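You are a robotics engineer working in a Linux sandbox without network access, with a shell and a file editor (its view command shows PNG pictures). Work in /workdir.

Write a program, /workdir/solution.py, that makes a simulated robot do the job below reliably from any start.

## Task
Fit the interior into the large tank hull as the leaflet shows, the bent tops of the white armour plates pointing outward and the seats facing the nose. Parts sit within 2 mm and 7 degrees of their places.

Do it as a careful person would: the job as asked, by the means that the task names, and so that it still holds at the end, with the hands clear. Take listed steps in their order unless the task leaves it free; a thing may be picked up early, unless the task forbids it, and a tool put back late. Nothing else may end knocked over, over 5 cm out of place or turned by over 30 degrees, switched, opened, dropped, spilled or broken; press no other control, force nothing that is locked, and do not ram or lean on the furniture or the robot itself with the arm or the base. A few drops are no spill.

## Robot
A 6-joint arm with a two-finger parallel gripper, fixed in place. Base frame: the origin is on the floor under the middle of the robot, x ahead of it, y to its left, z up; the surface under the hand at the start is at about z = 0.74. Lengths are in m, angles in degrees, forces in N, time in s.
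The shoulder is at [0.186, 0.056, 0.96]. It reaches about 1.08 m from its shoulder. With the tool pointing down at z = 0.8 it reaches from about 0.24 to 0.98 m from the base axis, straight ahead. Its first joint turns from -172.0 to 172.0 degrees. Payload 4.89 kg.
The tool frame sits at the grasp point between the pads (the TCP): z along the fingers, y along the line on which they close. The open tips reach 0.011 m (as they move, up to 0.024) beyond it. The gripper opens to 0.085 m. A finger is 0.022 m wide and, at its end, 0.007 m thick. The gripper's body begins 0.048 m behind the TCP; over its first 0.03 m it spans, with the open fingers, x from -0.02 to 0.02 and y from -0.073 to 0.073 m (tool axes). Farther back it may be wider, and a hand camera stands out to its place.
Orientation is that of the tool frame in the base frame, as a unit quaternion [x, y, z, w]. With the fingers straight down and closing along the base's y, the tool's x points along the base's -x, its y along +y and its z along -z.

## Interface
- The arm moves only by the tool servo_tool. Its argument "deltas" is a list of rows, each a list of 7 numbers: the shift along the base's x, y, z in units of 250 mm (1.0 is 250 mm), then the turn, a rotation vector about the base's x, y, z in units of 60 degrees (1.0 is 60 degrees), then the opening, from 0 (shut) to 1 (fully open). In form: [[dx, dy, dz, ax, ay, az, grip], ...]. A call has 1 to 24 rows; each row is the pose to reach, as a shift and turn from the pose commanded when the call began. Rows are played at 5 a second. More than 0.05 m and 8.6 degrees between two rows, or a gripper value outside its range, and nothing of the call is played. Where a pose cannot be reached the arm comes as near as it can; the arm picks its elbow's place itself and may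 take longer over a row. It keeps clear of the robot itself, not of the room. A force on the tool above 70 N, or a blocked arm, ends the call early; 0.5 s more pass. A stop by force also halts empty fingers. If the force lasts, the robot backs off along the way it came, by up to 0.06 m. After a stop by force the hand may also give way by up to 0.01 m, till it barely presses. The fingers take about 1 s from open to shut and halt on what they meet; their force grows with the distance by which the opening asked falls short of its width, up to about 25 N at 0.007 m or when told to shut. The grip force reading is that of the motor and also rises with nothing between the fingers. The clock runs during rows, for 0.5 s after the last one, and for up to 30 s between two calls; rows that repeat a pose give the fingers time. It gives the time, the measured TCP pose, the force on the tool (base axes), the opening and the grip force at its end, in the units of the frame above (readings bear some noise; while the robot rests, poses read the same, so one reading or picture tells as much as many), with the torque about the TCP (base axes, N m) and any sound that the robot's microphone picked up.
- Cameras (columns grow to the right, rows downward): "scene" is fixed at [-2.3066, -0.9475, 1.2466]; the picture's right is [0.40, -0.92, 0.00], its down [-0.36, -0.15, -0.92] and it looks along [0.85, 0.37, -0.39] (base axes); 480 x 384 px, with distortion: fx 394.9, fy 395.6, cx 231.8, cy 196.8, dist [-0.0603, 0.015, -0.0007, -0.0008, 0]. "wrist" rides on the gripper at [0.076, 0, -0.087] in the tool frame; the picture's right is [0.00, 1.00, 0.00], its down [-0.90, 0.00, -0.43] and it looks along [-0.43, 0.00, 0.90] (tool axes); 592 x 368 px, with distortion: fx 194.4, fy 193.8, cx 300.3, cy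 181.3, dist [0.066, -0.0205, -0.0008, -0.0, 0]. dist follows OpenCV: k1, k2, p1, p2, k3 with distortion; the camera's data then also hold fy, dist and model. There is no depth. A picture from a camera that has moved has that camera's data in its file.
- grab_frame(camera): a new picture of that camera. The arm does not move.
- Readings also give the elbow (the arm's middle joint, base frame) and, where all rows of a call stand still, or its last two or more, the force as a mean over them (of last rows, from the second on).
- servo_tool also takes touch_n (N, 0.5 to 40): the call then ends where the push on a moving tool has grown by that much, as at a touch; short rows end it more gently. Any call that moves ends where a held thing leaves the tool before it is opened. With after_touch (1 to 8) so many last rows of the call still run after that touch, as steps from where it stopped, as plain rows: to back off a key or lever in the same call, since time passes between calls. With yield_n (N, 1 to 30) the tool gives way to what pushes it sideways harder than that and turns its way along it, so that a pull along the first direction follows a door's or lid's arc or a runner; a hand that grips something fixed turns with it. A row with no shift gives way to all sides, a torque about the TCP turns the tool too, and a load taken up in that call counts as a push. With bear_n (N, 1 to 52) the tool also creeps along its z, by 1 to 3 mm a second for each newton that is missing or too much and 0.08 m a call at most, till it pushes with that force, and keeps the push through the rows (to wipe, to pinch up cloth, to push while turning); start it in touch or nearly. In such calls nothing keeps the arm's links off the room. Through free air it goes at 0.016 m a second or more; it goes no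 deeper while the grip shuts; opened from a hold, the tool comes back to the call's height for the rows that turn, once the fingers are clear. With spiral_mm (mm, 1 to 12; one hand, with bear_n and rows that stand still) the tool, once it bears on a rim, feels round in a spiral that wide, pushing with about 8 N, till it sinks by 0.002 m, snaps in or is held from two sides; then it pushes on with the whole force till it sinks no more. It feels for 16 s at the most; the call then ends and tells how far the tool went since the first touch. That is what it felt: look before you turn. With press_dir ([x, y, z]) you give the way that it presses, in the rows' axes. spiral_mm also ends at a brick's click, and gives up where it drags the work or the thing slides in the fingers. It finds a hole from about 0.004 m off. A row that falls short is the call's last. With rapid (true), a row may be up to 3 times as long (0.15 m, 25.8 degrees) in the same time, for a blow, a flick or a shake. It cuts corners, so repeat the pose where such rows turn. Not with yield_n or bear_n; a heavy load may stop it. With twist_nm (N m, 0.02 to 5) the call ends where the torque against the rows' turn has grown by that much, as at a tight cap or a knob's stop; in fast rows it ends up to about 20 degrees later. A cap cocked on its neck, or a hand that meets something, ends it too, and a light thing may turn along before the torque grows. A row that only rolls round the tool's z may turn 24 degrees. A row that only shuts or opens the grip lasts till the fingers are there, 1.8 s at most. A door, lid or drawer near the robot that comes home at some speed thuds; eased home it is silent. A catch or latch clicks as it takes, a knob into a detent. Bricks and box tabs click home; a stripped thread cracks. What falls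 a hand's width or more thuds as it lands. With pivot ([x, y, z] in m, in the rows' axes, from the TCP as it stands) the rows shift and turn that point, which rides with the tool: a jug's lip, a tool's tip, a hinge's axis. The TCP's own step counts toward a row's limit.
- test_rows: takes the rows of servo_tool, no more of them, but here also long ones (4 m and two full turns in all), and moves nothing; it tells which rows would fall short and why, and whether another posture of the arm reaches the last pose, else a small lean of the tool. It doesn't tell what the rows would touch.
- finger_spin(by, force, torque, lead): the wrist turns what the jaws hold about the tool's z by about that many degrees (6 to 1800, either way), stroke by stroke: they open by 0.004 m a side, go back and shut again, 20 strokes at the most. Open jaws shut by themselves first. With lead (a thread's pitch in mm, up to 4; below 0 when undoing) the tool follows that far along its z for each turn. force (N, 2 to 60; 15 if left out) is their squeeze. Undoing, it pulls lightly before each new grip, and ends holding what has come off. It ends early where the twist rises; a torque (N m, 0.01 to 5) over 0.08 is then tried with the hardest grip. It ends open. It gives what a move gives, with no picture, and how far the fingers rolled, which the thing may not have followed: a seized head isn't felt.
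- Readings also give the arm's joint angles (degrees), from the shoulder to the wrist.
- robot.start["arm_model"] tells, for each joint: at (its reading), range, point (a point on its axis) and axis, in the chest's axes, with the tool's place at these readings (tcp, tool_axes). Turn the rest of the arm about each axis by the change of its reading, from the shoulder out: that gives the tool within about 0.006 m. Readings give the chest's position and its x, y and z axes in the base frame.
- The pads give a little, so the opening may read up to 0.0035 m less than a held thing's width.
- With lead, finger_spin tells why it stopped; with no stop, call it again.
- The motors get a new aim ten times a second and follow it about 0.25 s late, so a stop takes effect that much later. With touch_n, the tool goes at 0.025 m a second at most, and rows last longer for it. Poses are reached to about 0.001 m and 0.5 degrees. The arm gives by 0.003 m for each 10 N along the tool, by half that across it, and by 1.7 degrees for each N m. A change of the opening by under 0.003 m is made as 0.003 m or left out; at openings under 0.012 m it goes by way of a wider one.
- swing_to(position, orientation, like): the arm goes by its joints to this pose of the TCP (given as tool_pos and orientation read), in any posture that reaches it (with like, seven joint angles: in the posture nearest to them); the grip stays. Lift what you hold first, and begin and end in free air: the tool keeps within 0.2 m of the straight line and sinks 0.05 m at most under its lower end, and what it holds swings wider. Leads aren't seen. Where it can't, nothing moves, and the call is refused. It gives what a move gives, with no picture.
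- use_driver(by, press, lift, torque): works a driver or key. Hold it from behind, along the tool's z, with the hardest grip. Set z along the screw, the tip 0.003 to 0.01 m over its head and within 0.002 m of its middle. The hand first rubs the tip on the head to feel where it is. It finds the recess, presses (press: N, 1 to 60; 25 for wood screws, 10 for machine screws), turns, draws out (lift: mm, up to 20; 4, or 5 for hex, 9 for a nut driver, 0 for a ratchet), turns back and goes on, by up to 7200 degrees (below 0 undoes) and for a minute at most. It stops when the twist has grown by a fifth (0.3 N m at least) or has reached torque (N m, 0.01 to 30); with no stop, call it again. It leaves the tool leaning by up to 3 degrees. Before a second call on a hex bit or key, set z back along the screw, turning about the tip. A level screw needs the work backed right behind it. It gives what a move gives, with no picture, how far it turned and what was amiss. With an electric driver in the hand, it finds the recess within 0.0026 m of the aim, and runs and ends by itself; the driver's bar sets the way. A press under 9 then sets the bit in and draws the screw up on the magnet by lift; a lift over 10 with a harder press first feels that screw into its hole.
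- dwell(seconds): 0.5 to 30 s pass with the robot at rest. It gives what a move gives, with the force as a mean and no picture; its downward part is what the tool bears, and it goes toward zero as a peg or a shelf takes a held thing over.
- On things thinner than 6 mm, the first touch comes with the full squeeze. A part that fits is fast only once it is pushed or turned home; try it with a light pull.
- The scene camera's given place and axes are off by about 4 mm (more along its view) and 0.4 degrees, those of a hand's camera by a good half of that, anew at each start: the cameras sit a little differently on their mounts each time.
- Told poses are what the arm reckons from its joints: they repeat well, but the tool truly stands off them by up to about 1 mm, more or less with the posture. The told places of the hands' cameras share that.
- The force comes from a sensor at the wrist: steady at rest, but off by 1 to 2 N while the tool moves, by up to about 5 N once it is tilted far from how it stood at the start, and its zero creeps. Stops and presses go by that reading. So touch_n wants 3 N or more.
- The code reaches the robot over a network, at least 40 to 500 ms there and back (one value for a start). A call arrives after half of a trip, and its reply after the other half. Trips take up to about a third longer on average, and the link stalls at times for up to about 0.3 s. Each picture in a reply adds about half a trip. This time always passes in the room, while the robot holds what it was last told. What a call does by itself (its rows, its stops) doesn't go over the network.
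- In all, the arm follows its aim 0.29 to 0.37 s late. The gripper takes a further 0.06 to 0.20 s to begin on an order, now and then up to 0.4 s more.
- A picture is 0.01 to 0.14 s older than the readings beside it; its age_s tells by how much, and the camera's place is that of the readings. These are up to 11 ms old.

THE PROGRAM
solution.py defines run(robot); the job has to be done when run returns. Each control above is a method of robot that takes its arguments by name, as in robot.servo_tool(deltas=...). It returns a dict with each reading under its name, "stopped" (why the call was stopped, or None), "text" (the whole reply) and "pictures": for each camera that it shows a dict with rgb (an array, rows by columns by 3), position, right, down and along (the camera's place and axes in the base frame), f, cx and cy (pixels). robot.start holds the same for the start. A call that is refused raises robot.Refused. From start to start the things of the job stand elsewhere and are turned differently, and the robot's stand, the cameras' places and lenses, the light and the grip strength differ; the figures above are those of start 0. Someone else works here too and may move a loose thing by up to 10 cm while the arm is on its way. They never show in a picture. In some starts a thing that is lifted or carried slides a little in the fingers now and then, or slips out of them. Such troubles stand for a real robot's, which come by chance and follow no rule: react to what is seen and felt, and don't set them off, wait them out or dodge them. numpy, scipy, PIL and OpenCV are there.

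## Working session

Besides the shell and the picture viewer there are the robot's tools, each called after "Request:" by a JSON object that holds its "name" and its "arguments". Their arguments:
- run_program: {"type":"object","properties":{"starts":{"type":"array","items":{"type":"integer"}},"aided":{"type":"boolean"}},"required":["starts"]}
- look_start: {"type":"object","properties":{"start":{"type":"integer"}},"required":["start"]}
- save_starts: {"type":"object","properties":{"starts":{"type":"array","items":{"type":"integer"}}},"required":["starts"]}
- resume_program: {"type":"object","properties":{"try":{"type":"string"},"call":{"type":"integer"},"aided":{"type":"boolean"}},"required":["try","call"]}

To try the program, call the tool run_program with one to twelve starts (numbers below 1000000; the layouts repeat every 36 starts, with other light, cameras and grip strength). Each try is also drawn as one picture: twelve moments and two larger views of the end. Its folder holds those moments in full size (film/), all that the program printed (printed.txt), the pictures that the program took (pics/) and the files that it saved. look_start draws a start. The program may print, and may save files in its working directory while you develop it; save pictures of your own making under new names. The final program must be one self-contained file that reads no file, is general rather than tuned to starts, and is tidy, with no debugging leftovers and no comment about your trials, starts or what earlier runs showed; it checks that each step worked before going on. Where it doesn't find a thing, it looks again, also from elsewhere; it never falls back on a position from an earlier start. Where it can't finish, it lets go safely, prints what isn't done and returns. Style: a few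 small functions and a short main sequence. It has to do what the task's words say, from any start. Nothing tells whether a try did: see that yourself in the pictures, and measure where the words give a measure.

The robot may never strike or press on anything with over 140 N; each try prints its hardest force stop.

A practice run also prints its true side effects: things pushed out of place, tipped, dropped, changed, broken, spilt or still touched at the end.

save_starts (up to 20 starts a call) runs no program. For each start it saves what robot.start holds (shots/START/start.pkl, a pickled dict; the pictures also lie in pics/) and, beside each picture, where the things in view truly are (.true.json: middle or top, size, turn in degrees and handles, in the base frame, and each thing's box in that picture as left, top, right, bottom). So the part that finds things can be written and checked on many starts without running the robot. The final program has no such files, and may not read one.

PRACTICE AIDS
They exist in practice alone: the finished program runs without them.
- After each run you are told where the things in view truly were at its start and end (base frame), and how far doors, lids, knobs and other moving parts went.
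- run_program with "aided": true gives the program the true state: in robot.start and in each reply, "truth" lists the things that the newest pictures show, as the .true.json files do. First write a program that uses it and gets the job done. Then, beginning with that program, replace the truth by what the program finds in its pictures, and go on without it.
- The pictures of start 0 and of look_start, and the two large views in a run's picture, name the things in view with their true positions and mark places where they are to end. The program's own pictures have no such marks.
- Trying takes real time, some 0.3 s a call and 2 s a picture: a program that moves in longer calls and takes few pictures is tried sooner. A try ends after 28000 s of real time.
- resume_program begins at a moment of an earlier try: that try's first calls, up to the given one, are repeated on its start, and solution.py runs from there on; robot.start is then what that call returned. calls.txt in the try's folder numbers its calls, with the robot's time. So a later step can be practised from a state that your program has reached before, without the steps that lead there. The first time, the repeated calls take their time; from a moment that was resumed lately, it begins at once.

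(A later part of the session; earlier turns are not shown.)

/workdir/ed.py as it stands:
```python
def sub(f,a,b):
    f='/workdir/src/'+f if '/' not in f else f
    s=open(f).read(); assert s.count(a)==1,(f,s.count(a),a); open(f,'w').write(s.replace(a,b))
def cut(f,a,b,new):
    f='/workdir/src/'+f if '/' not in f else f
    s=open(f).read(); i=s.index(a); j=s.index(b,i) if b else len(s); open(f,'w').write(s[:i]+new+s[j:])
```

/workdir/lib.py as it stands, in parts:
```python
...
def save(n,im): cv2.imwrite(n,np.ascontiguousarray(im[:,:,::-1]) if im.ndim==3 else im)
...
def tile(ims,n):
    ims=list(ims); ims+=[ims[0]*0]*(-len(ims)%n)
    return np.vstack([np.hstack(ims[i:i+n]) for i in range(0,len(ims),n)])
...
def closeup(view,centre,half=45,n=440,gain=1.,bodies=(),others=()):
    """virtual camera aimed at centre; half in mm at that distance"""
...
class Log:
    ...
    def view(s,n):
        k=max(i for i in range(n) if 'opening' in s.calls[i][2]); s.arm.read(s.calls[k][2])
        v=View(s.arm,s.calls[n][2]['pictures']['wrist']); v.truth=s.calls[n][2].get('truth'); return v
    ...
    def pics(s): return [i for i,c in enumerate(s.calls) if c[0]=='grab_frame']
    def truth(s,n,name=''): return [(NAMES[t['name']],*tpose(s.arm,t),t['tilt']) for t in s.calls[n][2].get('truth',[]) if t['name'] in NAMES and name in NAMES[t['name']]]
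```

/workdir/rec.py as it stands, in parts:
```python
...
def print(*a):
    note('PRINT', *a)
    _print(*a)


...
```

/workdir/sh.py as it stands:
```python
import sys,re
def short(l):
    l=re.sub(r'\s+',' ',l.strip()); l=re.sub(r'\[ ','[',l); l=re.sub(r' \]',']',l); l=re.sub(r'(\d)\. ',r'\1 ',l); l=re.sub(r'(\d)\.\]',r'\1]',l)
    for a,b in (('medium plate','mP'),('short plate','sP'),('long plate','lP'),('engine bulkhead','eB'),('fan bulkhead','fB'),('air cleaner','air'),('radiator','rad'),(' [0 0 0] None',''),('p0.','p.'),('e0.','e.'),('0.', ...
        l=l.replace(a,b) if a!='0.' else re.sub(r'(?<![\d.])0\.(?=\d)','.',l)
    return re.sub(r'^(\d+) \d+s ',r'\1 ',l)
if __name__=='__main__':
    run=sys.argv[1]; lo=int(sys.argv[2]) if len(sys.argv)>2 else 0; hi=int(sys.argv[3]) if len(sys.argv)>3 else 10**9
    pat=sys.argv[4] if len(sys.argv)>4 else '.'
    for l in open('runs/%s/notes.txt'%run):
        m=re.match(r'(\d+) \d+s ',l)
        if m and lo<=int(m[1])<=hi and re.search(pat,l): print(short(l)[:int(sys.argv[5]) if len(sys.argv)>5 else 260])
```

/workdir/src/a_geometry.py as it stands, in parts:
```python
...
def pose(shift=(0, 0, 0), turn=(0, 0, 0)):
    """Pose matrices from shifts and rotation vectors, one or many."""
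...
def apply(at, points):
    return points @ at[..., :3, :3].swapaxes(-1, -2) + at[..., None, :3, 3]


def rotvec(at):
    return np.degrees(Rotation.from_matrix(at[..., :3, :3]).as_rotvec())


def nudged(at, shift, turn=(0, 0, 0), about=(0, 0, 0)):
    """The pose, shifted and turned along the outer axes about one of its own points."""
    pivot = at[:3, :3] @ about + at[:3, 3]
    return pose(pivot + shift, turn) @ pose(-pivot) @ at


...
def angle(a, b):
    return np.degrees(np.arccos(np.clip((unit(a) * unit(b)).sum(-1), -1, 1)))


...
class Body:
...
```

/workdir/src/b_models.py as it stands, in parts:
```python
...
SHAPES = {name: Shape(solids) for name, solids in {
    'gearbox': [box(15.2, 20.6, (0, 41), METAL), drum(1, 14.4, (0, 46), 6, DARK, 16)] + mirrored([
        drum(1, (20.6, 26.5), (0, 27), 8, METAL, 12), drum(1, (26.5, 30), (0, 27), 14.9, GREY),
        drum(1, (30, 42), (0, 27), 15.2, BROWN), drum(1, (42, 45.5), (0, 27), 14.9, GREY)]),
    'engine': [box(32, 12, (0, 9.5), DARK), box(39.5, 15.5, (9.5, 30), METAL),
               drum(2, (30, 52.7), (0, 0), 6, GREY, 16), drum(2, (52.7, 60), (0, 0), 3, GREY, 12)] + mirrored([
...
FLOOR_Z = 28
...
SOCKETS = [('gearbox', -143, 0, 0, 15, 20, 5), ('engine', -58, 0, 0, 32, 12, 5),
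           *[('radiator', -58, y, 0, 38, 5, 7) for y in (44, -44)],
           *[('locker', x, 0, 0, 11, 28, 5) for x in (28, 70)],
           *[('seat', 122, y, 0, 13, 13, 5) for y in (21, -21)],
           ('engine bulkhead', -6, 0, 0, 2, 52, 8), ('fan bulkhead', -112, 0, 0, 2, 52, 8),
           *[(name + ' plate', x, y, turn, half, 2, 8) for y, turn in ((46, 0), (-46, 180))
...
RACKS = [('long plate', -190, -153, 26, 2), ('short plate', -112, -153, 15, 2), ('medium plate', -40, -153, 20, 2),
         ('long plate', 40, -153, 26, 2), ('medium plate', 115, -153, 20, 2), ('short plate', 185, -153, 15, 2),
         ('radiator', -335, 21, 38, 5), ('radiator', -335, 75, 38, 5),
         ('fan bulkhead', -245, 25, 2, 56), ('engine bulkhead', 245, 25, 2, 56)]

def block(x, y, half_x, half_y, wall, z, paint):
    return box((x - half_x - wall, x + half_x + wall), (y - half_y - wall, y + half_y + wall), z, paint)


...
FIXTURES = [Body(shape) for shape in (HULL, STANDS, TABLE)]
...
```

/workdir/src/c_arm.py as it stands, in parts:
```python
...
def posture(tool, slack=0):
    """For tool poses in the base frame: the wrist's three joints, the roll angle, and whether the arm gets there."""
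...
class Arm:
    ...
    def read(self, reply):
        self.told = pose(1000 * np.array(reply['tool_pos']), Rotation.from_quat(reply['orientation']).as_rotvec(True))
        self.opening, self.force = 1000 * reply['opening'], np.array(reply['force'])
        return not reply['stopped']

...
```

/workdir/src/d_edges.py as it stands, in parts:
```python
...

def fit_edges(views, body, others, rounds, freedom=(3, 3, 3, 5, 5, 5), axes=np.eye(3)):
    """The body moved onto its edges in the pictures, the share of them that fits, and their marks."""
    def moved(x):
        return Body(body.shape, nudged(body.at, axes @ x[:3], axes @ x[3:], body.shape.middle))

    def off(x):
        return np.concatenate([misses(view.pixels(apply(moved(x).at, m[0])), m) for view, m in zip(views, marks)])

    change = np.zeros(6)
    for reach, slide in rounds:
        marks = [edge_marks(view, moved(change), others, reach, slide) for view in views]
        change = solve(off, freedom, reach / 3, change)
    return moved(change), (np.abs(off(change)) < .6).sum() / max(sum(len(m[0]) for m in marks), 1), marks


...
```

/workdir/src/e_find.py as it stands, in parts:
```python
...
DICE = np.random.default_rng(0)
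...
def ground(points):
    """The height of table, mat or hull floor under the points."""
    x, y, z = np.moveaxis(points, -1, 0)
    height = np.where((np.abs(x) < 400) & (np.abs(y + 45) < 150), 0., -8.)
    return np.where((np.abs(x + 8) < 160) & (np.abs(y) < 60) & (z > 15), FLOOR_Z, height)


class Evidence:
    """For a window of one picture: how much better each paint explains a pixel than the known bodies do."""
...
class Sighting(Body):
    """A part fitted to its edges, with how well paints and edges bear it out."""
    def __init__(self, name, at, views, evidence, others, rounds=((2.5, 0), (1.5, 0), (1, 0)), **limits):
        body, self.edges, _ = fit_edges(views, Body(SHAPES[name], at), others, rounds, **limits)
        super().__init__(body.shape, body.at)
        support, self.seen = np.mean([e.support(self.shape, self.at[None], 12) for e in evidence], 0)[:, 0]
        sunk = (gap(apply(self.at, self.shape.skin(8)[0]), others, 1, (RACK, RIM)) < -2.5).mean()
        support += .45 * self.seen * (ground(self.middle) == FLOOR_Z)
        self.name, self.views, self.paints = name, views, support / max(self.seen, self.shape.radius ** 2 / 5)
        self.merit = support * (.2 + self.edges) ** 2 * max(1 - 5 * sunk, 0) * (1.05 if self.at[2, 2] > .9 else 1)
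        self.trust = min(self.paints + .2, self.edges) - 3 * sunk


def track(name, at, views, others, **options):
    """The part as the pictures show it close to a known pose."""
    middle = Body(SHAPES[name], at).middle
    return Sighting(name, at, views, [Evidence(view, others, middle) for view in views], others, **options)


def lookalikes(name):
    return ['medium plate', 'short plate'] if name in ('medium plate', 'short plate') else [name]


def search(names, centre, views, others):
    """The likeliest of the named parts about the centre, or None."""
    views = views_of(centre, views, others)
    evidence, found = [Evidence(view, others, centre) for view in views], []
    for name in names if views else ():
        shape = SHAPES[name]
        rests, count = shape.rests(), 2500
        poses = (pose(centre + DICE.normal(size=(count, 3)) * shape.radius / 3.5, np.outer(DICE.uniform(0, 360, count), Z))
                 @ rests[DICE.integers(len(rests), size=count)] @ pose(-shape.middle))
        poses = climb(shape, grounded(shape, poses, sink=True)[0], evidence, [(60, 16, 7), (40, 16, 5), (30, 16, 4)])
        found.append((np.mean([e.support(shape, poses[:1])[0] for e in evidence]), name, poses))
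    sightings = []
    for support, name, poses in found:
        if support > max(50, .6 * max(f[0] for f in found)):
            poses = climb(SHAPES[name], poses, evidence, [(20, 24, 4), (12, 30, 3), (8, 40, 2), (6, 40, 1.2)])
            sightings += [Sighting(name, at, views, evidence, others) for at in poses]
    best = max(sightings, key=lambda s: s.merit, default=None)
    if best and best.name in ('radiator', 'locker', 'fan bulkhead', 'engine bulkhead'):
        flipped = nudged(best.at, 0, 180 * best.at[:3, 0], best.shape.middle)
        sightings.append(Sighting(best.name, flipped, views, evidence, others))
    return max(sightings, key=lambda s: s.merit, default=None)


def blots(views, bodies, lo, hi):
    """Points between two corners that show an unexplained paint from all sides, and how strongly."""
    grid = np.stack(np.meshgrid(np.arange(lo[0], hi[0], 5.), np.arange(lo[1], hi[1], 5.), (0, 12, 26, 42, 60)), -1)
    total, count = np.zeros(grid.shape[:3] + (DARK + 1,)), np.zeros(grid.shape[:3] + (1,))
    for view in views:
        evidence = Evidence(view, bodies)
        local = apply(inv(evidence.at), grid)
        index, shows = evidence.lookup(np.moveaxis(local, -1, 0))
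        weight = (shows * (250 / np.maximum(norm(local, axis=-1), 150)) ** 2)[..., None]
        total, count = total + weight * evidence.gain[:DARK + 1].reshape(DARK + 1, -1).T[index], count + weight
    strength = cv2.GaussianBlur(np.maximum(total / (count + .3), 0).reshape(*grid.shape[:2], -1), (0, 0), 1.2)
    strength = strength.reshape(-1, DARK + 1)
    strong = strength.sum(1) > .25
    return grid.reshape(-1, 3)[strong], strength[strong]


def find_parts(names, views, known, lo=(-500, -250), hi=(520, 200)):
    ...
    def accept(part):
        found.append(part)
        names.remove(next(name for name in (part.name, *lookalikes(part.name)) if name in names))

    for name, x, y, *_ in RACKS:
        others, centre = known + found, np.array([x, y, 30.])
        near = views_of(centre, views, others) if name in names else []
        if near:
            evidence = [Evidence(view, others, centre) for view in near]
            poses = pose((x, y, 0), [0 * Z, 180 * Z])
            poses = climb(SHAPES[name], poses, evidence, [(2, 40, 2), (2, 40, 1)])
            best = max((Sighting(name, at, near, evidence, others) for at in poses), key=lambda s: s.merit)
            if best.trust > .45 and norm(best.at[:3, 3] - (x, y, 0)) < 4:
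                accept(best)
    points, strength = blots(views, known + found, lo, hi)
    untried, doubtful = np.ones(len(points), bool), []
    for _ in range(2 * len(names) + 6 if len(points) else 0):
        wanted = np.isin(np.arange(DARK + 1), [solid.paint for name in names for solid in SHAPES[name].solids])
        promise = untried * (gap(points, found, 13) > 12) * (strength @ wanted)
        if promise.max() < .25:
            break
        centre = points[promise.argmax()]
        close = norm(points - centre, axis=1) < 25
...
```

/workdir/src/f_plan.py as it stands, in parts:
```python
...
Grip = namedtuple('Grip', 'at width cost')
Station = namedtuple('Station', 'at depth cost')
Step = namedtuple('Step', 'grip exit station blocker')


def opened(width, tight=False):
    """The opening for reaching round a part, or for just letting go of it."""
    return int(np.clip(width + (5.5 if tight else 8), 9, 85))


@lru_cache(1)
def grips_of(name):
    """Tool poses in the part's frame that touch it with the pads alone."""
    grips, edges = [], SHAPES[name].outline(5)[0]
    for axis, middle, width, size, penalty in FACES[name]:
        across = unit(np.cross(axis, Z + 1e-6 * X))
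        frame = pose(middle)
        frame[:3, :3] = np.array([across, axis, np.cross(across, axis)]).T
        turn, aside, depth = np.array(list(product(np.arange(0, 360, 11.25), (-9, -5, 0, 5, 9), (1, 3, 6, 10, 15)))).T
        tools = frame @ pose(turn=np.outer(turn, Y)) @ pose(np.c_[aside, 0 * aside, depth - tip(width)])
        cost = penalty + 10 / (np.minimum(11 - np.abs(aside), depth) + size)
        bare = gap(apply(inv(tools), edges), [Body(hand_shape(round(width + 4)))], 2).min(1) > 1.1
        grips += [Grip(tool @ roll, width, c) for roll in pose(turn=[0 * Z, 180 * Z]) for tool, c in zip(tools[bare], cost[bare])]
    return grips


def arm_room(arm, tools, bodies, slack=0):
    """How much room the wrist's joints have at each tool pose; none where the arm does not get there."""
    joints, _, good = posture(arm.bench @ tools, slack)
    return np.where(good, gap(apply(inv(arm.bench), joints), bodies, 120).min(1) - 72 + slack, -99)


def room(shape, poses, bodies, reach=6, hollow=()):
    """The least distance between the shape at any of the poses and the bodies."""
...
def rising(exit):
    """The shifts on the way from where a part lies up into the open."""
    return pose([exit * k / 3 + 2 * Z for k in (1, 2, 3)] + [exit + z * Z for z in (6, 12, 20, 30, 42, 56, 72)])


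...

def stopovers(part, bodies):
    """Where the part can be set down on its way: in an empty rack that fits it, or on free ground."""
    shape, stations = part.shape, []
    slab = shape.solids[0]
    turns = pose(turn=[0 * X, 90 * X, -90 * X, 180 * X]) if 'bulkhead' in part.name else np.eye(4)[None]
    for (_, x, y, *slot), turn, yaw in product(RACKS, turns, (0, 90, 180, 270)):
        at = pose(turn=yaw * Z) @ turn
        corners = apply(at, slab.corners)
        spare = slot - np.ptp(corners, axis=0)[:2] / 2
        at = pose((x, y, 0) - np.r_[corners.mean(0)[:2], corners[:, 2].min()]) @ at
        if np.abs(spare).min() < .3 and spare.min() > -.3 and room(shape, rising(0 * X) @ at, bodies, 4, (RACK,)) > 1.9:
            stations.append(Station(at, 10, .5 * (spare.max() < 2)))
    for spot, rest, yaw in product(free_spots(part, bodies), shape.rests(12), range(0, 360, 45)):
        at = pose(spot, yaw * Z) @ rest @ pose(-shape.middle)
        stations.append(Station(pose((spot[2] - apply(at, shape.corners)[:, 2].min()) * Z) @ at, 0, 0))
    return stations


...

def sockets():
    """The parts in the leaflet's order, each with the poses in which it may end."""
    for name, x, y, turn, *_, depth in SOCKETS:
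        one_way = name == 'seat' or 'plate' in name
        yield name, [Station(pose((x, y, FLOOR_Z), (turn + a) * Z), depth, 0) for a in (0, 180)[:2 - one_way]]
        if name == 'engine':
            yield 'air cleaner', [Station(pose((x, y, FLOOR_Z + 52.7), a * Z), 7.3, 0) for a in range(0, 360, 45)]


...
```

```bash
cd /workdir && grep -h ' cpu' runs/014_start*/notes.txt runs/017_start*/notes.txt; cat > t.py <<'E'
from lib import *
L=Log('014_start7')
from collections import defaultdict
d=defaultdict(list)
for c in L.calls[1:]: d[c[0]].append(c[3])
for k,v in d.items(): print(k,len(v),sum(v))
E
python3 t.py; ls runs/014_start7; du -sh runs; df -h . | tail -1; nproc; cat tf.py | head -40
```

```text
717 1668s cpu 270.82
667 1598s cpu 339.18
486 1077s cpu 213.18
998 1983s cpu 335.32
939 1924s cpu 323.13
373 744s cpu 148.18
374 561s cpu 61.44
303 481s cpu 57.20
502 828s cpu 60.70
servo_tool 710 1733.8377478122711
grab_frame 229 265.16013193130493
calls.txt
film
film.png
log.pk
notes.txt
pics
printed.txt
solution.py
2.0G	runs
/dev/vda        252G  3.5G   78G   5% /
2
from lib import *
ALL=[s[0] for s in SOCKETS]+['air cleaner']
def test(run,verbose=False):
    arm,views,log,extra=load(run); k=10 if run<'009' else 12; calibrate(arm,views[-k-4:],(5,5,1.5,2)); T=truths(arm,views); leaf=find_leaflet(views[-7:-5] if k==12 else [views[i] for i in (-10,-9,-6,-5,-4,-1)]) if balance_white(arm,views[-k:]) is None else 0; views=views[-k:]; print(leaf.at[:3,3].round(),rotvec(leaf.at)[2].round(),end=' '); print(arm.bench[:3,3],rotvec(arm.bench)[2].round(2),end=' ')
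    t=time.time(); F=find_parts(ALL,views,FIXTURES+[leaf]); t=time.time()-t
    bad=0; used=set(); worst=[0,0,1,1]
    for f in F:
        c=[(norm(f.middle-x[1]),i) for i,x in enumerate(T) if x[0]==f.name]; d,i=min(c) if c else (99,0); x=T[i]
        tilt=float(angle(f.at[:3,2],Z)); ok=d<2.5 and abs(min(tilt,180-tilt)-min(x[3],180-x[3]))<5
        if d<15: used.add(i)
        if ok: worst=[max(worst[0],d),max(worst[1],abs(tilt-x[3])),min(worst[2],f.paints),min(worst[3],f.edges)]
        if verbose or not ok: print('   ',f.name,f.middle.round(),'d %.1f tilt %.0f/%.0f paints %.2f edges %.2f'%(d,tilt,x[3],f.paints,f.edges),'' if ok else 'BAD')
    for i,x in enumerate(T):
        if i not in used: print('    MISSED',x[0],x[1].round(),x[3])
    print(run,len(F),'%.0fs'%t,np.round(worst,2),flush=True)
    pickle.dump((arm.bench,leaf.at,[(f.name,f.at) for f in F]),open('runs/%s/found.pkl'%run,'wb'))
    return arm,views,F,T
if __name__=='__main__':
    for r in sys.argv[1:]: test(r if '_' in r else '008_start'+r,len(sys.argv)==2)
```

```bash
cd /workdir && cat > t.py <<'E'
from lib import *
for s in (4,7,11,13,2,9):
    L=Log('014_start%d'%s); out=[]; n_all=0
    for n,kind,S in L.notes:
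        if kind=='in hand':
            name,at=S[0]; b=Body(SHAPES[name],at); T=[t for t in L.truth(n) if t[0] in lookalikes(name) and norm(t[1]-b.middle)<30]
            n_all+=1
            if not T: out.append('%d %s none'%(n,name)); continue
            t=min(T,key=lambda t:norm(t[1]-b.middle)); d=t[1]-b.middle; dt=t[3]-angle(at[:3,2],Z)
            if norm(d)>2.2 or abs(dt)>1.6: out.append('%d %s %s dt%.0f'%(n,name,d.round(1),dt))
    print(s,n_all,*out,sep='\n   ')
E
python3 t.py
```

```text
4
   36
   73 engine [-0.2 -0.2 -4.7] dt-1
   139 radiator [-1.8 -0.5 -3.2] dt3
   156 radiator [-0.8  1.6  0.4] dt4
   228 locker [-0.8  0.7 -0.6] dt2
   253 seat [-0.3  0.4  0.6] dt3
   519 short plate [-0.8 -0.3  1.2] dt2
   594 medium plate [ 3.9 -0.1 -2.5] dt1
   722 long plate [-1.7  1.1  1.6] dt2
   863 long plate [-1.2  0.6  1.9] dt1
7
   40
   135 radiator [-0.2 -1.   0.6] dt4
   156 radiator [ 0.3 -0.1  0.7] dt3
   361 long plate [-0.2 -0.3  0.2] dt3
   559 short plate none
   599 short plate [ 0.5 -0.3  0.5] dt2
   629 short plate [ 0.6 -3.7 -4.6] dt10
   647 medium plate [4.7 0.  0.9] dt0
   730 medium plate [-0.3  0.6  0.7] dt2
   862 short plate [1.5 1.2 0.5] dt2
   886 medium plate [ 6.4  0.3 -1.3] dt1
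11
   28
   74 engine [-0.4  0.1  2.2] dt0
   136 radiator [-0.9 -0.6  0.7] dt2
   176 radiator [-0.8 -0.6  2.1] dt-1
   409 long plate [-0.5 -1.9  1.5] dt3
   495 medium plate [ 7.1  0.5 -0.1] dt17
   575 medium plate [ 2.3 -1.5  0.8] dt5
   613 medium plate [-1.  -1.6  1.9] dt3
   631 medium plate [-1.3 -0.2  1.9] dt1
   650 medium plate [ 0.6 -1.   1.5] dt2
13
   20
   464 short plate none
   482 short plate [0.  0.4 2.2] dt-0
   524 long plate [-0.9  1.3 -2.2] dt3
   543 long plate [-1.   0.1 -3. ] dt1
2
   16
   343 long plate [ 0.  -1.3  0.6] dt2
9
   13
   160 radiator [-0.4  0.4 -1.4] dt2
```

```bash
cd /workdir && python3 sh.py 014_start7 738 780 . 250; python3 sh.py 014_start7 608 640 . 250; python3 sh.py 014_start9 360 373 . 250;  python3 sh.py 014_start11 368 380 . 250
```

```text
739 check <mP [-340.5 -149.9 6.8] t90 p.94 e.80> -> <mP [-340.9 -149.7 6.1] t89 p.97 e.75> <mP [-340.9 -149.6 6.1] t89 p.97 e.75>
739 plan <mP [-340.9 -149.6 6.1] t89 p.97 e.75> [-360,-129 d0 w40 L55 h135 c3.6] [-190,-153 d10 w40 L34 h-90 c4.3] [-190,-153 d10 w13 L0 h-0 c1.6] [83,-46 d8 w13 L0 h-0 c1.8] n4
742 before <mP [-340.9 -149.6 6.1] t89 p.97 e.75> <mP [-340.8 -149.6 5.7] t89 p.97 e.80> <mP [-340.7 -149.5 5.7] t89 p.98 e.93>
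743 reached [-.5 .1 25.2] [-.2 .8 -.6]
745 PRINT the fingers met something at the mP
749 check <mP [-340.9 -149.6 6.1] t89 p.97 e.75> -> <mP [-340.7 -149.9 5.6] t89 p.96 e.85> <mP [-340.7 -149.9 5.6] t89 p.96 e.84>
749 plan <mP [-340.7 -149.9 5.6] t89 p.96 e.85> [-360,-130 d0 w40 L55 h135 c3.9] [-190,-153 d10 w40 L34 h-90 c4.6] [-190,-153 d10 w13 L0 h-0 c1.6] [83,-46 d8 w13 L0 h-0 c1.8] n4
751 before <mP [-340.7 -149.9 5.6] t89 p.96 e.85> <mP [-340.6 -149.8 5.6] t89 p.96 e.87> <mP [-340.6 -149.7 5.7] t89 p.97 e.95>
752 reached [-.5 -0 19.9] [.3 .5 0]
754 PRINT the fingers met something at the mP
758 check <mP [-340.7 -149.9 5.6] t89 p.96 e.85> -> <mP [-340.6 -149.7 6] t89 p.95 e.79> <mP [-340.6 -149.7 6.2] t89 p.95 e.75>
758 plan <mP [-340.6 -149.7 6] t89 p.95 e.79> [-360,-130 d0 w40 L55 h134 c3.7] [-190,-153 d10 w40 L34 h-90 c4.4] [-190,-153 d10 w13 L0 h-180 c1.8] [83,-46 d8 w13 L0 h-180 c1.8] n4
760 before <mP [-340.6 -149.7 6] t89 p.95 e.79> <mP [-340.6 -149.7 6] t89 p.96 e.82> <mP [-340.6 -149.7 6] t89 p.97 e.94>
761 reached [-.4 -.5 14.6] [.6 .3 -.6]
763 PRINT the fingers met something at the mP
768 check <mP [-340.6 -149.7 6] t89 p.95 e.79> -> <mP [-340.9 -149.5 5.9] t89 p.96 e.84> <mP [-340.9 -149.5 5.9] t89 p.96 e.83>
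768 plan <mP [-340.9 -149.5 5.9] t89 p.96 e.84> [-360,-129 d0 w40 L44 h135 c3.7] [-245,25 d10 w40 L45 h180 c6.3] [-245,25 d10 w13 L0 h-90 c2.0] [83,-46 d8 w13 L0 h-0 c2.0] n5
771 before <mP [-340.9 -149.5 5.9] t89 p.96 e.84> <mP [-340.9 -149.5 5.7] t89 p.96 e.85> <mP [-340.8 -149.6 5.7] t89 p.95 e.90>
772 reached [-.7 .2 -.3] [.3 .2 -.5]
775 lifted True 40 39.90 [.5 .1 -.4]
777 in hand <mP [-250.2 24.9 97.8] t0 p.33 e.65> <mP [-251.1 24.9 97.7] t1 p.30 e.90> [1 0 -.4] -1.59 39.90
778 hover [.3 .1 .6]
780 landed [0 0] [.6 -.1 .8] [.6 .9 -.2]
608 check <sP [125.8 50.6 56] t1 p1.08 e.68> -> <sP [125.8 49.3 55.1] t2 p.58 e.40> <sP [128.2 32.9 56.9] t10 p.98 e.54>
608 plan <sP [128.2 32.9 56.9] t10 p.98 e.54> [129,32 d0 w13 L17 h0 c1.8] [126,46 d8 w13 L11 h180 c1.8] n2 [0 12 0] None
611 before <sP [128.2 32.9 56.9] t10 p.98 e.54> <sP [127.9 32.6 56.2] t9 p.97 e.49> <sP [127.9 32.5 56.2] t9 p1.03 e.43>
612 reached [-.8 -.9 .1] [-.4 .1 -.8]
614 pinched 12.80 15.60
616 PRINT the sP was not gripped well
620 check <sP [128.2 32.9 56.9] t10 p.98 e.54> -> <sP [126.5 33.1 55.6] t7 p.85 e.42> <sP [128.2 40.3 58.2] t5 p.80 e.53>
620 plan <sP [128.2 40.3 58.2] t5 p.80 e.53> [128,47 d0 w13 L24 h-6 c1.9] [126,46 d8 w13 L23 h180 c2.1] n2
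622 before <sP [128.2 40.3 58.2] t5 p.80 e.53> <sP [127.8 40.2 58.3] t4 p.83 e.53> <sP [127.9 40.3 58.3] t4 p.76 e.57>
623 reached [-.9 .2 -0] [.2 0 -.9]
626 lifted True 12.80 14.10 [1.1 -.1 -.6]
629 in hand <sP [125.2 50.8 126.8] t0 p1.03 e.46> <sP [130.9 50.7 124.4] t9 p1.02 e.73> [-6.3 0 -0] -9.49 14.10
630 hover [-.1 -.1 -.5]
632 landed [0 0] [-0 -.5 4.4] [-1.5 -.3 -2.5]
633 pushed [.4 -.4 2.4] [-1.6 .5 -.4]
639 check <sP [126.6 50.2 59.3] t0 p.80 e.53> -> <sP [126.2 50 58.6] t3 p.56 e.38> <mP [113.6 47.7 55.3] t2 p.77 e.71>
639 plan <mP [113.6 47.7 55.3] t2 p.77 e.71> [113,42 d0 w13 L11 h179 c2.3] [40,-153 d10 w13 L11 h180 c2.3] n9 [-3.5 -3.5 0] None
363 check <mP [129.8 -155.3 7.6] t90 p.89 e.82> -> <mP [130 -155.3 7.1] t90 p.89 e.80> <mP [130 -155.3 7.1] t90 p.89 e.81>
363 plan <mP [130 -155.3 7.1] t90 p.89 e.81> [131,-127 d0 w40 L56 h89 c3.9] [40,-153 d10 w40 L34 h-90 c4.3] [40,-153 d10 w13 L0 h180 c1.6] [83,46 d8 w13 L0 h180 c1.8] n13
365 before <mP [130 -155.3 7.1] t90 p.89 e.81> <mP [130 -155.4 7.1] t90 p.92 e.81> <mP [129.9 -155.5 7] t90 p.98 e.93>
366 reached [-.2 -.1 42.7] [2.7 -1.4 .6]
368 PRINT the fingers met something at the mP
372 check <mP [130 -155.3 7.1] t90 p.89 e.81> -> <mP [129.7 -155.6 7.4] t90 p.94 e.90> <mP [129.7 -156 7.9] t91 p.95 e.97>
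372 plan <mP [129.7 -156 7.9] t91 p.95 e.97> [128,-183 d0 w40 L1 h-93 c2.0] [350,18 d0 w40 L11 h90 c2.3] [350,18 d0 w40 L57 h90 c3.9] [40,-153 d10 w40 L23 h-90 c3.5] [40,-153 d10 w13 L0 h0 c1.6] [83,46 d8 w13 L0 h0 c1.9] n40
373 PRINT ath), **options)
373 cpu 148.18
369 check <lP [29.6 50.6 56.1] t0 p.70 e.89> -> <lP [29.7 51.6 55.7] t1 p1.04 e.41> <lP [30.2 46 58.1] t15 p.95 e.56>
369 plan <lP [30.2 46 58.1] t15 p.95 e.56> [30,42 d0 w13 L15 h-0 c2.2] [30,46 d8 w13 L0 h180 c1.7] n2
372 before <lP [30.2 46 58.1] t15 p.95 e.56> <lP [29.8 46 57.9] t15 p.92 e.60> <lP [29.8 46 57.9] t15 p.89 e.67>
373 reached [.4 -1.3 -0] [.2 .3 1.5]
375 pinched 12.80 14.80
377 PRINT the lP was not gripped well
```

```bash
cd /workdir && cat > t.py <<'E'
from lib import *
for run,ns in (('014_start7',(741,743,752,761,772)),('014_start9',(366,))):
    L=Log(run)
    for n in ns:
        name,kw,r,_=L.calls[n]
        if name!='servo_tool': continue
        L.arm.read(r)
        print(n,len(kw['deltas']),L.arm.at[:3,3].round(1),r['time_s'],r['force'],r['torque'],r['stopped'], r['joint angles'] if 'joint angles' in r else [k for k in r]); print('   ',r['text'][:300].replace('\n',' | '))
E
python3 t.py
```

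```text
741 8 [-291.7 -199.8   51.3] 1514.4 [0.4, 0.6, -0.5] [-0.05, -0.08, -0.12] None [-66.2, 41.7, 0.0, 145.5, 217.2, 41.5, 127.5]
    time_s: 1514.4 | tool_pos: [0.51, -0.2393, 0.7991] | orientation: [0.887, 0.0, 0.461, 0.0] | force: [0.4, 0.6, -0.5] | torque: [-0.05, -0.08, -0.12] | opening: 0.0483 | grip_force: 0.0 | joint angles: [-66.2, 41.7, 0.0, 145.5, 217.2, 41.5, 127.5] | elbow: [0.18, -0.256, 1.2769] | joints allow a turn about the tool's 
743 4 [-302.7 -188.7   39.1] 1516.4 [-0.2, 0.8, -0.6] [-0.1, -0.14, -0.12] None [-63.8, 46.2, 0.0, 142.8, 222.9, 42.7, 131.5]
    time_s: 1516.4 | tool_pos: [0.5256, -0.2393, 0.7869] | orientation: [0.884, 0.0, 0.468, 0.008] | force: [-0.2, 0.8, -0.6] | torque: [-0.1, -0.14, -0.12] | opening: 0.0483 | grip_force: 0.0 | joint angles: [-63.8, 46.2, 0.0, 142.8, 222.9, 42.7, 131.5] | elbow: [0.202, -0.272, 1.2541] | out of reach, approached as far 
752 4 [-305.1 -185.2   36.3] 1535.1 [0.3, 0.5, 0.0] [-0.04, -0.04, -0.07] None [-63.3, 46.1, 0.0, 141.9, 221.2, 42.7, 131.8]
    time_s: 1535.1 | tool_pos: [0.5298, -0.2401, 0.7841] | orientation: [0.885, -0.002, 0.466, 0.0] | force: [0.3, 0.5, 0.0] | torque: [-0.04, -0.04, -0.07] | opening: 0.0483 | grip_force: 0.1 | joint angles: [-63.3, 46.1, 0.0, 141.9, 221.2, 42.7, 131.8] | elbow: [0.2039, -0.2701, 1.255] | out of reach, approached as far
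761 4 [-307.5 -181.5   33.5] 1556.3 [0.6, 0.3, -0.6] [-0.04, -0.09, -0.06] None [-62.9, 46.3, 0.0, 141.0, 220.0, 42.6, 131.9]
    time_s: 1556.3 | tool_pos: [0.5341, -0.241, 0.7813] | orientation: [0.886, -0.001, 0.464, -0.005] | force: [0.6, 0.3, -0.6] | torque: [-0.04, -0.09, -0.06] | opening: 0.0483 | grip_force: 0.0 | joint angles: [-62.9, 46.3, 0.0, 141.0, 220.0, 42.6, 131.9] | elbow: [0.206, -0.2699, 1.2542] | out of reach, approached as 
772 4 [-320.2 -170.6   26.8] 1582.1 [0.3, 0.2, -0.5] [-0.03, -0.06, -0.02] None [-55.9, 38.5, 0.0, 137.7, 204.8, 55.2, 133.1]
    time_s: 1582.1 | tool_pos: [0.5508, -0.2398, 0.7746] | orientation: [0.928, 0.001, 0.373, 0.003] | force: [0.3, 0.2, -0.5] | torque: [-0.03, -0.06, -0.02] | opening: 0.0483 | grip_force: 0.0 | joint angles: [-55.9, 38.5, 0.0, 137.7, 204.8, 55.2, 133.1] | elbow: [0.214, -0.215, 1.2919] | joints allow a turn about the 
366 4 [ 126.4 -222.5   47.7] 734.0 [2.7, -1.4, 0.6] [0.11, 0.2, -0.09] None [-106.6, 46.4, 0.0, 145.1, 229.4, 45.2, 136.9]
    time_s: 734.0 | tool_pos: [0.2338, -0.4838, 0.7951] | orientation: [0.809, -0.354, 0.427, 0.196] | force: [2.7, -1.4, 0.6] | torque: [0.11, 0.2, -0.09] | opening: 0.0483 | grip_force: 0.0 | joint angles: [-106.6, 46.4, 0.0, 145.1, 229.4, 45.2, 136.9] | elbow: [-0.0211, -0.2971, 1.253] | out of reach, approached as fa
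```

```bash
cd /workdir && cat > t.py <<'E'
from lib import *
for run in ['014_start%d'%s for s in (4,7,11,13,2,9)]:
    L=Log(run); told=None
    for n,(name,kw,r,_) in enumerate(L.calls):
        if name=='servo_tool' and 'out of reach' in r['text']:
            d=np.array(kw['deltas']); P=pose(d[:,:3]*250+told[:3,3],d[:,3:6]*60); P[:,:3,:3]=P[:,:3,:3]@told[:3,:3]
            print(run,n,[bool(posture(P,s)[2].all()) for s in (0,7)],[l for l in r['text'].split('\n') if 'out of reach' in l][0][:200])
        if 'tool_pos' in r: L.arm.read(r); told=L.arm.told
E
python3 t.py
```

```text
014_start7 489 [False, False] out of reach, approached as far as the arm can: row 14 (row 14: the arm would meet the robot's body; short by 0.005 m and 3.0 degrees)
014_start7 743 [False, False] out of reach, approached as far as the arm can: row 3 (row 3: the arm would meet the robot's body; short by 0.012 m and 0.0 degrees)
014_start7 752 [False, False] out of reach, approached as far as the arm can: row 3 (row 3: the arm would meet the robot's body; short by 0.007 m and 0.0 degrees)
014_start7 761 [False, False] out of reach, approached as far as the arm can: row 4 (row 4: the arm would meet the robot's body; short by 0.014 m and 0.0 degrees)
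014_start11 709 [False, False] out of reach, approached as far as the arm can: row 8 (row 8: the arm would meet the robot's body; short by 0.001 m and 3.0 degrees)
014_start11 715 [False, False] out of reach, approached as far as the arm can: row 3 (row 3: the arm would meet the robot's body; short by 0.031 m and 0.0 degrees)
014_start11 717 [False, False] out of reach, approached as far as the arm can: row 2 (row 2: the arm would meet the robot's body; short by 0.009 m and 0.0 degrees)
014_start9 366 [False, False] out of reach, approached as far as the arm can: row 1 (row 1: the arm would meet the robot's body; short by 0.006 m and 0.0 degrees)
014_start9 368 [False, False] out of reach, approached as far as the arm can: row 3 (row 3: the arm would meet the robot's body; short by 0.005 m and 0.0 degrees)
014_start9 369 [False, True] out of reach, approached as far as the arm can: row 1 (row 1: the arm would meet the robot's body; short by 0.021 m and 0.0 degrees)
014_start9 371 [False, True] out of reach, approached as far as the arm can: row 1 (row 1: the arm would meet the robot's body; short by 0.021 m and 0.0 degrees)
014_start9 373 [False, True] out of reach, approached as far as the arm can: row 1 (row 1: the arm would meet the robot's body; short by 0.021 m and 0.0 degrees)
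```

```bash
cd /workdir && cp -r src src_014 && cat > t.py <<'E'
from ed import *
# stations move to the models
cut('f_plan.py','\n\ndef sockets():',None,'')
sub('f_plan.py',"Station = namedtuple('Station', 'at depth cost')\n","")
cut('f_plan.py','def stopovers(part, bodies):','    for spot, rest, yaw in product(free_spots','''def stopovers(part, bodies):
    """Where the part can be set down on its way: in an empty rack that fits it, or on free ground."""
    shape = part.shape
    stations = [rack for rack in racks_for(part.name) if room(shape, rising(0 * X) @ rack.at, bodies, 4, (RACK,)) > 1.9]
''')
sub('b_models.py','''def block(x, y,''','''Station = namedtuple('Station', 'at depth cost')


def sockets():
    """The parts in the leaflet's order, each with the poses in which it may end."""
    for name, x, y, turn, *_, depth in SOCKETS:
        one_way = name == 'seat' or 'plate' in name
        yield name, [Station(pose((x, y, FLOOR_Z), (turn + a) * Z), depth, 0) for a in (0, 180)[:2 - one_way]]
        if name == 'engine':
            yield 'air cleaner', [Station(pose((x, y, FLOOR_Z + 52.7), a * Z), 7.3, 0) for a in range(0, 360, 45)]


STEPS = list(sockets())


@lru_cache(None)
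def racks_for(name):
    """The poses in which a part can stand in a rack."""
    stations, turns = [], (0, 90, -90, 180) if 'bulkhead' in name else (0,)
    for (_, x, y, *slot), turn, yaw in product(RACKS, turns, (0, 90, 180, 270)):
        at = pose(turn=yaw * Z) @ pose(turn=turn * X)
        corners = apply(at, SHAPES[name].solids[0].corners)
        spare = slot - np.ptp(corners, axis=0)[:2] / 2
        if abs(spare.min()) < .3:
            foot = np.r_[corners.mean(0)[:2], corners[:, 2].min()]
            stations.append(Station(pose((x, y, 0) - foot) @ at, 10, .5 * (spare.max() < 2)))
    return stations


def block(x, y,''')
sub('d_edges.py','freedom=(3, 3, 3, 5, 5, 5), axes=np.eye(3)):','freedom=(3, 3, 3, 5, 5, 5), axes=np.eye(3), about=None):')
sub('d_edges.py','axes @ x[3:], body.shape.middle))','axes @ x[3:], body.shape.middle if about is None else about))')
sub('e_find.py',"support += .45 * self.seen * (ground(self.middle) == FLOOR_Z)","support += .45 * self.seen * (ground(self.middle) == FLOOR_Z and self.shape.solids[0].paint != WHITE)")
sub('e_find.py','''def lookalikes(name):''','''def standing(name, at, views, evidence, others):
    """The part as the pictures show it if it stands in a rack or socket at that pose, where a thin one may lean."""
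    slab = SHAPES[name].solids[0]
    size, corners = (slab.hi - slab.lo)[:2], apply(at, slab.corners)
    across, thin = at[:3, size.argmin()], size.min() < 10
    axes = np.array([np.cross(across, Z), across, Z]).T
    foot = apply(inv(at), np.r_[corners.mean(0)[:2], corners[:, 2].min() + 3][None])[0]
    limits = dict(freedom=(.8, .5, .4, 2 if thin else .3, .1, .6), axes=axes, about=foot)
    best = max((Sighting(name, nudged(at, 0, lean * axes[:, 0], foot), views, evidence, others, **limits)
                for lean in ((0, -3, 3, -6, 6) if thin else (0,))), key=lambda seen: seen.edges)
    best.merit *= 1.25
    return best


def slotted(name, at, views, others):
    """What the pictures show in the racks and sockets that are close to the pose."""
    middle = Body(SHAPES[name], at).middle
    slots = racks_for(name) + [goal for kind, goals in STEPS if kind == name for goal in goals]
    return [standing(name, slot.at, views, [Evidence(view, others, middle) for view in views], others) for slot in slots
            if norm(Body(SHAPES[name], slot.at).middle - middle) < 15 and norm(rotvec(slot.at @ inv(at))) < 25]


def polished(part, evidence, others):
    """Shakes a pose whose edges fit poorly, for one that fits better."""
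    for _ in range(30):
        if part.edges < .85:
            shaken = nudged(part.at, DICE.normal(0, 1.5, 3), DICE.normal(0, 4, 3), part.shape.middle)
            part = max(part, Sighting(part.name, shaken, part.views, evidence, others), key=lambda seen: seen.merit)
    return part


def lookalikes(name):''')
cut('e_find.py',"    best = max(sightings, key=lambda s: s.merit, default=None)\n    if best and best.name in","\n\ndef blots",'''    best = max(sightings, key=lambda s: s.merit, default=None)
    if not best or best.trust < .25:
        return best
    best = polished(best, evidence, others)
    sightings = [best, *slotted(best.name, best.at, views, others)]
    if best.name in ('radiator', 'locker', 'fan bulkhead', 'engine bulkhead'):
        flipped = nudged(best.at, 0, 180 * best.at[:3, 0], best.shape.middle)
        sightings += [Sighting(best.name, flipped, views, evidence, others), *slotted(best.name, flipped, views, others)]
    return max(sightings, key=lambda s: s.merit)
''')
cut('e_find.py',"            poses = pose((x, y, 0), [0 * Z, 180 * Z])","    points, strength = blots",'''            best = max((standing(name, pose((x, y, 0), yaw * Z), near, evidence, others) for yaw in (0, 180)),
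                       key=lambda s: s.merit)
            if best.trust > .5:
                accept(best)
''')
E
python3 t.py && cat > tc.py <<'E'
from lib import *
cv2.setNumThreads(1)
def others_at(L,n,c,views):
    O=[Body(SHAPES[S[0][0]],S[0][1]) for k,kind,S in L.notes if kind=='SEATED' and k<n]
    T=[t for k in [k for k in L.pics() if k<=n][-2:] for t in L.truth(k)]
    got=[]
    for k,kind,S in L.notes[::-1]:
        if k<=n and kind in('check','found'):
            for a,b in S[-1:] if kind=='check' else S:
                B=Body(SHAPES[a],b)
                if norm(B.middle-c)>15 and any(t[0]==a and norm(t[1]-B.middle)<3 for t in T) and all(norm(o.middle-B.middle)>10 for o in O+got): got.append(B)
    return FIXTURES+O+got
def desc(s,t): return '%s d%.1f t%+.0f y%+.0f p%.2f e%.2f m%.0f'%('' if s.name==t[0] else 'X',norm(s.middle-t[1]),angle(s.at[:3,2],Z)-t[3],(np.degrees(np.arctan2(s.at[1,0],s.at[0,0]))-t[2]+180)%360-180,s.paints,s.edges,s.merit)
if __name__=='__main__':
  for run in sys.argv[1:]:
    L=Log(run); t0=time.time()
    for n,kind,S in L.notes:
        if kind=='check' and len(S)==3:
            name,at=S[0]; B=Body(SHAPES[name],at); P=[k for k in L.pics() if k<=n][-2:]; views=[L.view(k) for k in P]
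            T=[t for k in P for t in L.truth(k) if t[0] in lookalikes(name) and norm(t[1]-B.middle)<25]
            if not T: continue
            t=min(T,key=lambda t:norm(t[1]-B.middle)); O=others_at(L,n,t[1],views)
            sl=slotted(name,at,views,O); inh=t[1][2]>35
            if not sl and not inh: continue
            se=search(lookalikes(name),B.middle,views,O); tr=track(name,at,views,O)
            best=max(filter(None,[tr,se,*sl]),key=lambda s:s.merit)
            bad=best.name!=t[0] or norm(best.middle-t[1])>2 or abs(angle(best.at[:3,2],Z)-t[3])>2.5
            print(run[9:],n,name[:8],'H' if inh else '-','t%d'%t[3],'| S',*[desc(s,t) for s in sl],'| T',desc(tr,t),'| F',se and desc(se,t),'BAD' if bad else '',flush=True)
    print(time.time()-t0)
E
(python3 tc.py 014_start4 014_start13 014_start9 > o1.txt 2>&1 &  python3 tc.py 014_start7 014_start11 014_start2 > o2.txt 2>&1; wait); cat o1.txt o2.txt | wc -l; grep -hv '|' o1.txt o2.txt; grep -h BAD o1.txt o2.txt
```

```text
219
78.69559478759766
80.41626405715942
31.564088821411133
93.25313997268677
84.82799673080444
43.88469195365906
4 148 radiator H t0 | S  d1.4 t+0 y+0 p0.86 e0.64 m1975 | T  d1.3 t+0 y+0 p0.86 e0.60 m1408 | F  d5.2 t+10 y-180 p0.92 e0.79 m2016 BAD
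4 174 radiator - t0 | S  d2.0 t+0 y+0 p0.72 e0.79 m2211 | T  d2.1 t+1 y+0 p0.71 e0.80 m1768 | F  d2.0 t+0 y+0 p0.73 e0.79 m2244 BAD
4 192 radiator H t0 | S  d1.1 t+0 y+0 p0.87 e0.64 m1953 | T  d1.2 t+1 y+1 p0.87 e0.64 m1563 | F  d3.9 t+7 y-180 p0.84 e0.80 m1979 BAD
4 714 long pla H t5 | S  d2.0 t+1 y-0 p0.51 e0.92 m1097 | T  d3.5 t-2 y-0 p0.33 e0.50 m211 | F  d2.0 t+1 y-0 p0.51 e0.92 m1107 BAD
4 982 short pl H t81 | S | T  d8.6 t-0 y+180 p0.81 e0.65 m886 | F  d8.4 t+18 y-0 p0.81 e0.71 m963 BAD
4 986 short pl H t81 | S | T  d9.1 t-2 y+179 p0.78 e0.74 m1037 | F X d12.9 t+14 y+4 p0.58 e0.64 m601 BAD
4 990 short pl H t81 | S | T  d7.8 t-5 y+179 p0.84 e0.66 m982 | F  d19.4 t-56 y+179 p0.71 e0.51 m339 BAD
4 994 short pl H t81 | S | T  d8.8 t-3 y-179 p0.85 e0.66 m948 | F X d17.3 t-26 y-88 p0.60 e0.62 m538 BAD
13 335 engine b H t0 | S | T  d0.9 t+179 y+180 p0.38 e0.83 m500 | F  d27.0 t+86 y+114 p0.21 e0.58 m189 BAD
13 552 long pla H t30 | S  d9.2 t-23 y+180 p0.22 e0.48 m179 | T  d10.8 t-29 y+180 p0.10 e0.38 m48 | F  d7.3 t+145 y+178 p0.58 e0.58 m477 BAD
13 556 long pla H t30 | S | T  d12.7 t+144 y+176 p0.47 e0.53 m367 | F  d8.9 t+66 y-41 p0.50 e0.48 m347 BAD
13 560 long pla H t30 | S | T  d10.3 t+142 y-1 p0.53 e0.39 m297 | F  d8.6 t+145 y+3 p0.60 e0.48 m419 BAD
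13 564 long pla H t30 | S | T  d9.1 t+145 y-3 p0.55 e0.45 m346 | F  d11.6 t+136 y+175 p0.52 e0.58 m448 BAD
13 568 long pla H t30 | S | T  d7.9 t+144 y-3 p0.59 e0.49 m430 | F  d2.2 t+3 y+179 p0.55 e0.66 m620 BAD
13 572 long pla H t30 | S | T  d7.1 t+143 y-0 p0.48 e0.48 m266 | F  d4.8 t+122 y+1 p0.51 e0.47 m427 BAD
13 581 long pla H t30 | S | T  d1.1 t-9 y+4 p0.55 e0.52 m457 | F  d17.6 t+60 y-90 p0.35 e0.58 m434 BAD
13 589 long pla H t30 | S | T  d6.4 t+17 y-179 p0.35 e0.45 m265 | F  d8.8 t+138 y-18 p0.49 e0.52 m394 BAD
13 593 long pla H t30 | S | T  d6.9 t+16 y-178 p0.36 e0.45 m270 | F  d19.5 t+62 y-90 p0.41 e0.47 m305 BAD
13 597 long pla H t30 | S | T  d8.5 t+142 y-19 p0.49 e0.37 m183 | F  d3.1 t+108 y+177 p0.46 e0.57 m493 BAD
13 601 long pla H t30 | S | T  d17.7 t+56 y+86 p0.42 e0.40 m262 | F  d7.2 t+145 y+22 p0.50 e0.53 m360 BAD
13 634 long pla H t30 | S | T  d6.4 t+62 y-100 p0.49 e0.38 m217 | F  d17.1 t+55 y+85 p0.28 e0.33 m119 BAD
13 667 long pla H t30 | S | T  d9.0 t+67 y-105 p0.44 e0.50 m352 | F  d10.9 t+147 y-1 p0.53 e0.60 m488 BAD
9 128 radiator H t0 | S  d0.6 t+0 y+180 p0.84 e0.61 m1748 | T  d2.1 t+3 y+180 p0.83 e0.75 m1843 | F  d2.0 t+3 y+180 p0.83 e0.75 m1834 BAD
7 126 radiator H t0 | S  d1.0 t+0 y-180 p0.82 e0.60 m1648 | T  d1.6 t+1 y-180 p0.78 e0.69 m1578 | F  d4.2 t+10 y-180 p0.86 e0.77 m1752 BAD
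7 166 radiator H t0 | S  d1.2 t+1 y-0 p0.81 e0.67 m1947 | T  d1.3 t+3 y+0 p0.83 e0.58 m1246 | F  d3.5 t+8 y+180 p0.85 e0.81 m2064 BAD
7 608 short pl H t15 | S  d8.5 t-9 y-176 p-0.05 e0.40 m-19 | T  d5.2 t-13 y-176 p0.14 e0.40 m44 | F  d11.1 t-4 y+2 p0.57 e0.59 m284 BAD
7 878 medium p H t15 | S | T X d6.2 t-10 y-1 p0.23 e0.51 m129 | F  d9.0 t-10 y-3 p0.56 e0.53 m255 BAD
11 322 engine b H t0 | S | T  d1.1 t+180 y+180 p0.35 e0.77 m437 | F  d26.4 t+102 y-28 p0.16 e0.61 m199 BAD
11 369 long pla H t2 | S  d2.0 t+1 y-0 p0.49 e0.80 m873 | T  d1.8 t-1 y-0 p0.59 e0.41 m297 | F  d2.0 t+1 y-0 p0.50 e0.80 m888 BAD
11 584 medium p H t2 | S  d3.9 t+2 y+180 p0.32 e0.61 m297 | T  d4.2 t+1 y+180 p0.24 e0.37 m92 | F  d2.1 t+1 y+0 p0.59 e0.93 m639 BAD
11 604 medium p H t5 | S  d2.0 t+0 y+0 p0.62 e0.74 m765 | T  d1.1 t-3 y+2 p0.50 e0.47 m248 | F  d2.0 t+0 y+0 p0.60 e0.74 m749 BAD
11 623 medium p H t5 | S  d2.5 t+0 y-0 p0.53 e0.88 m787 | T  d2.4 t-2 y-0 p0.39 e0.46 m175 | F  d2.5 t+0 y-0 p0.52 e0.88 m783 BAD
11 640 medium p H t5 | S  d2.2 t+0 y-0 p0.63 e0.76 m830 | T  d1.2 t-5 y-2 p0.50 e0.45 m234 | F  d2.6 t-0 y+180 p0.67 e0.75 m596 BAD
11 659 medium p H t30 | S  d12.4 t-29 y+179 p0.07 e0.34 m23 | T  d12.8 t-28 y+179 p0.09 e0.41 m28 | F X d7.5 t+25 y+179 p0.52 e0.58 m397 BAD
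11 663 medium p H t30 | S | T  d11.3 t+63 y+88 p0.24 e0.48 m192 | F  d7.5 t-8 y+179 p0.49 e0.67 m465 BAD
11 667 medium p H t30 | S | T  d6.7 t+143 y-0 p0.54 e0.29 m142 | F X d11.3 t+22 y+63 p0.42 e0.43 m210 BAD
2 352 long pla H t30 | S  d15.3 t-24 y+180 p-0.10 e0.45 m-71 | T  d14.0 t-29 y-180 p0.01 e0.33 m5 | F  d4.5 t+140 y+4 p0.57 e0.50 m344 BAD
2 356 long pla H t30 | S | T  d9.2 t+61 y+90 p0.28 e0.51 m283 | F  d9.3 t+59 y+89 p0.25 e0.42 m226 BAD
2 360 long pla H t30 | S | T  d9.4 t+60 y+90 p0.25 e0.54 m290 | F  d3.3 t+144 y+2 p0.42 e0.48 m270 BAD
2 474 long pla H t59 | S  d18.8 t-54 y+0 p0.09 e0.40 m48 | T  d16.5 t-57 y-1 p0.10 e0.35 m41 | F  d9.1 t+14 y+0 p0.54 e0.65 m992 BAD
2 478 long pla H t59 | S | T  d6.7 t+31 y-90 p0.58 e0.57 m966 | F  d3.2 t+29 y+89 p0.56 e0.63 m1064 BAD
```

```bash
cd /workdir && cat > t.py <<'E'
from lib import *
ims=[]
for run,n in (('014_start4',148),('014_start7',126),('014_start7',166),('014_start4',174)):
    L=Log(run); S=[x for x in L.notes if x[0]==n and x[1]=='check' and len(x[2])==3][0][2]
    t=min([t for t in L.truth(n,'radiator')],key=lambda t:norm(t[1]-Body(SHAPES['radiator'],S[0][1]).middle))
    at=pose((-58,44*np.sign(t[1][1]),28)) if t[1][2]>40 else pose((-335,21 if t[1][1]<50 else 75,0)); b=Body(SHAPES['radiator'],at); print(t,b.middle)
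    for k in [k for k in L.pics() if k<=n][-2:]:
        ims.append(closeup(L.view(k),b.middle,55,440,gain=1.7,bodies=[b],others=FIXTURES))
save('v/a.png',tile(ims,4))
print([t for t in L.calls[n][2]['truth'] if 'radiator' in t['name']][0])
E
python3 t.py
```

```text
('radiator', array([-58.94,  44.19,  56.86]), 0.0, 0) [-58.    44.    55.65]
('radiator', array([-58.75,  44.87,  56.2 ]), -180.0, 0) [-58.    44.    55.65]
('radiator', array([-58.75,  43.46,  56.2 ]), 0.0, 0) [-58.    44.    55.65]
('radiator', array([-336.14,   75.13,   28.86]), 0.0, 0) [-335.     75.     27.65]
{'name': 'model radiator', 'centre': [0.588, -0.577, 0.804], 'size': [0.076, 0.01, 0.056], 'yaw': -135.0, 'tilt': 0, 'foot_top_z': [0.776, 0.831]}
```

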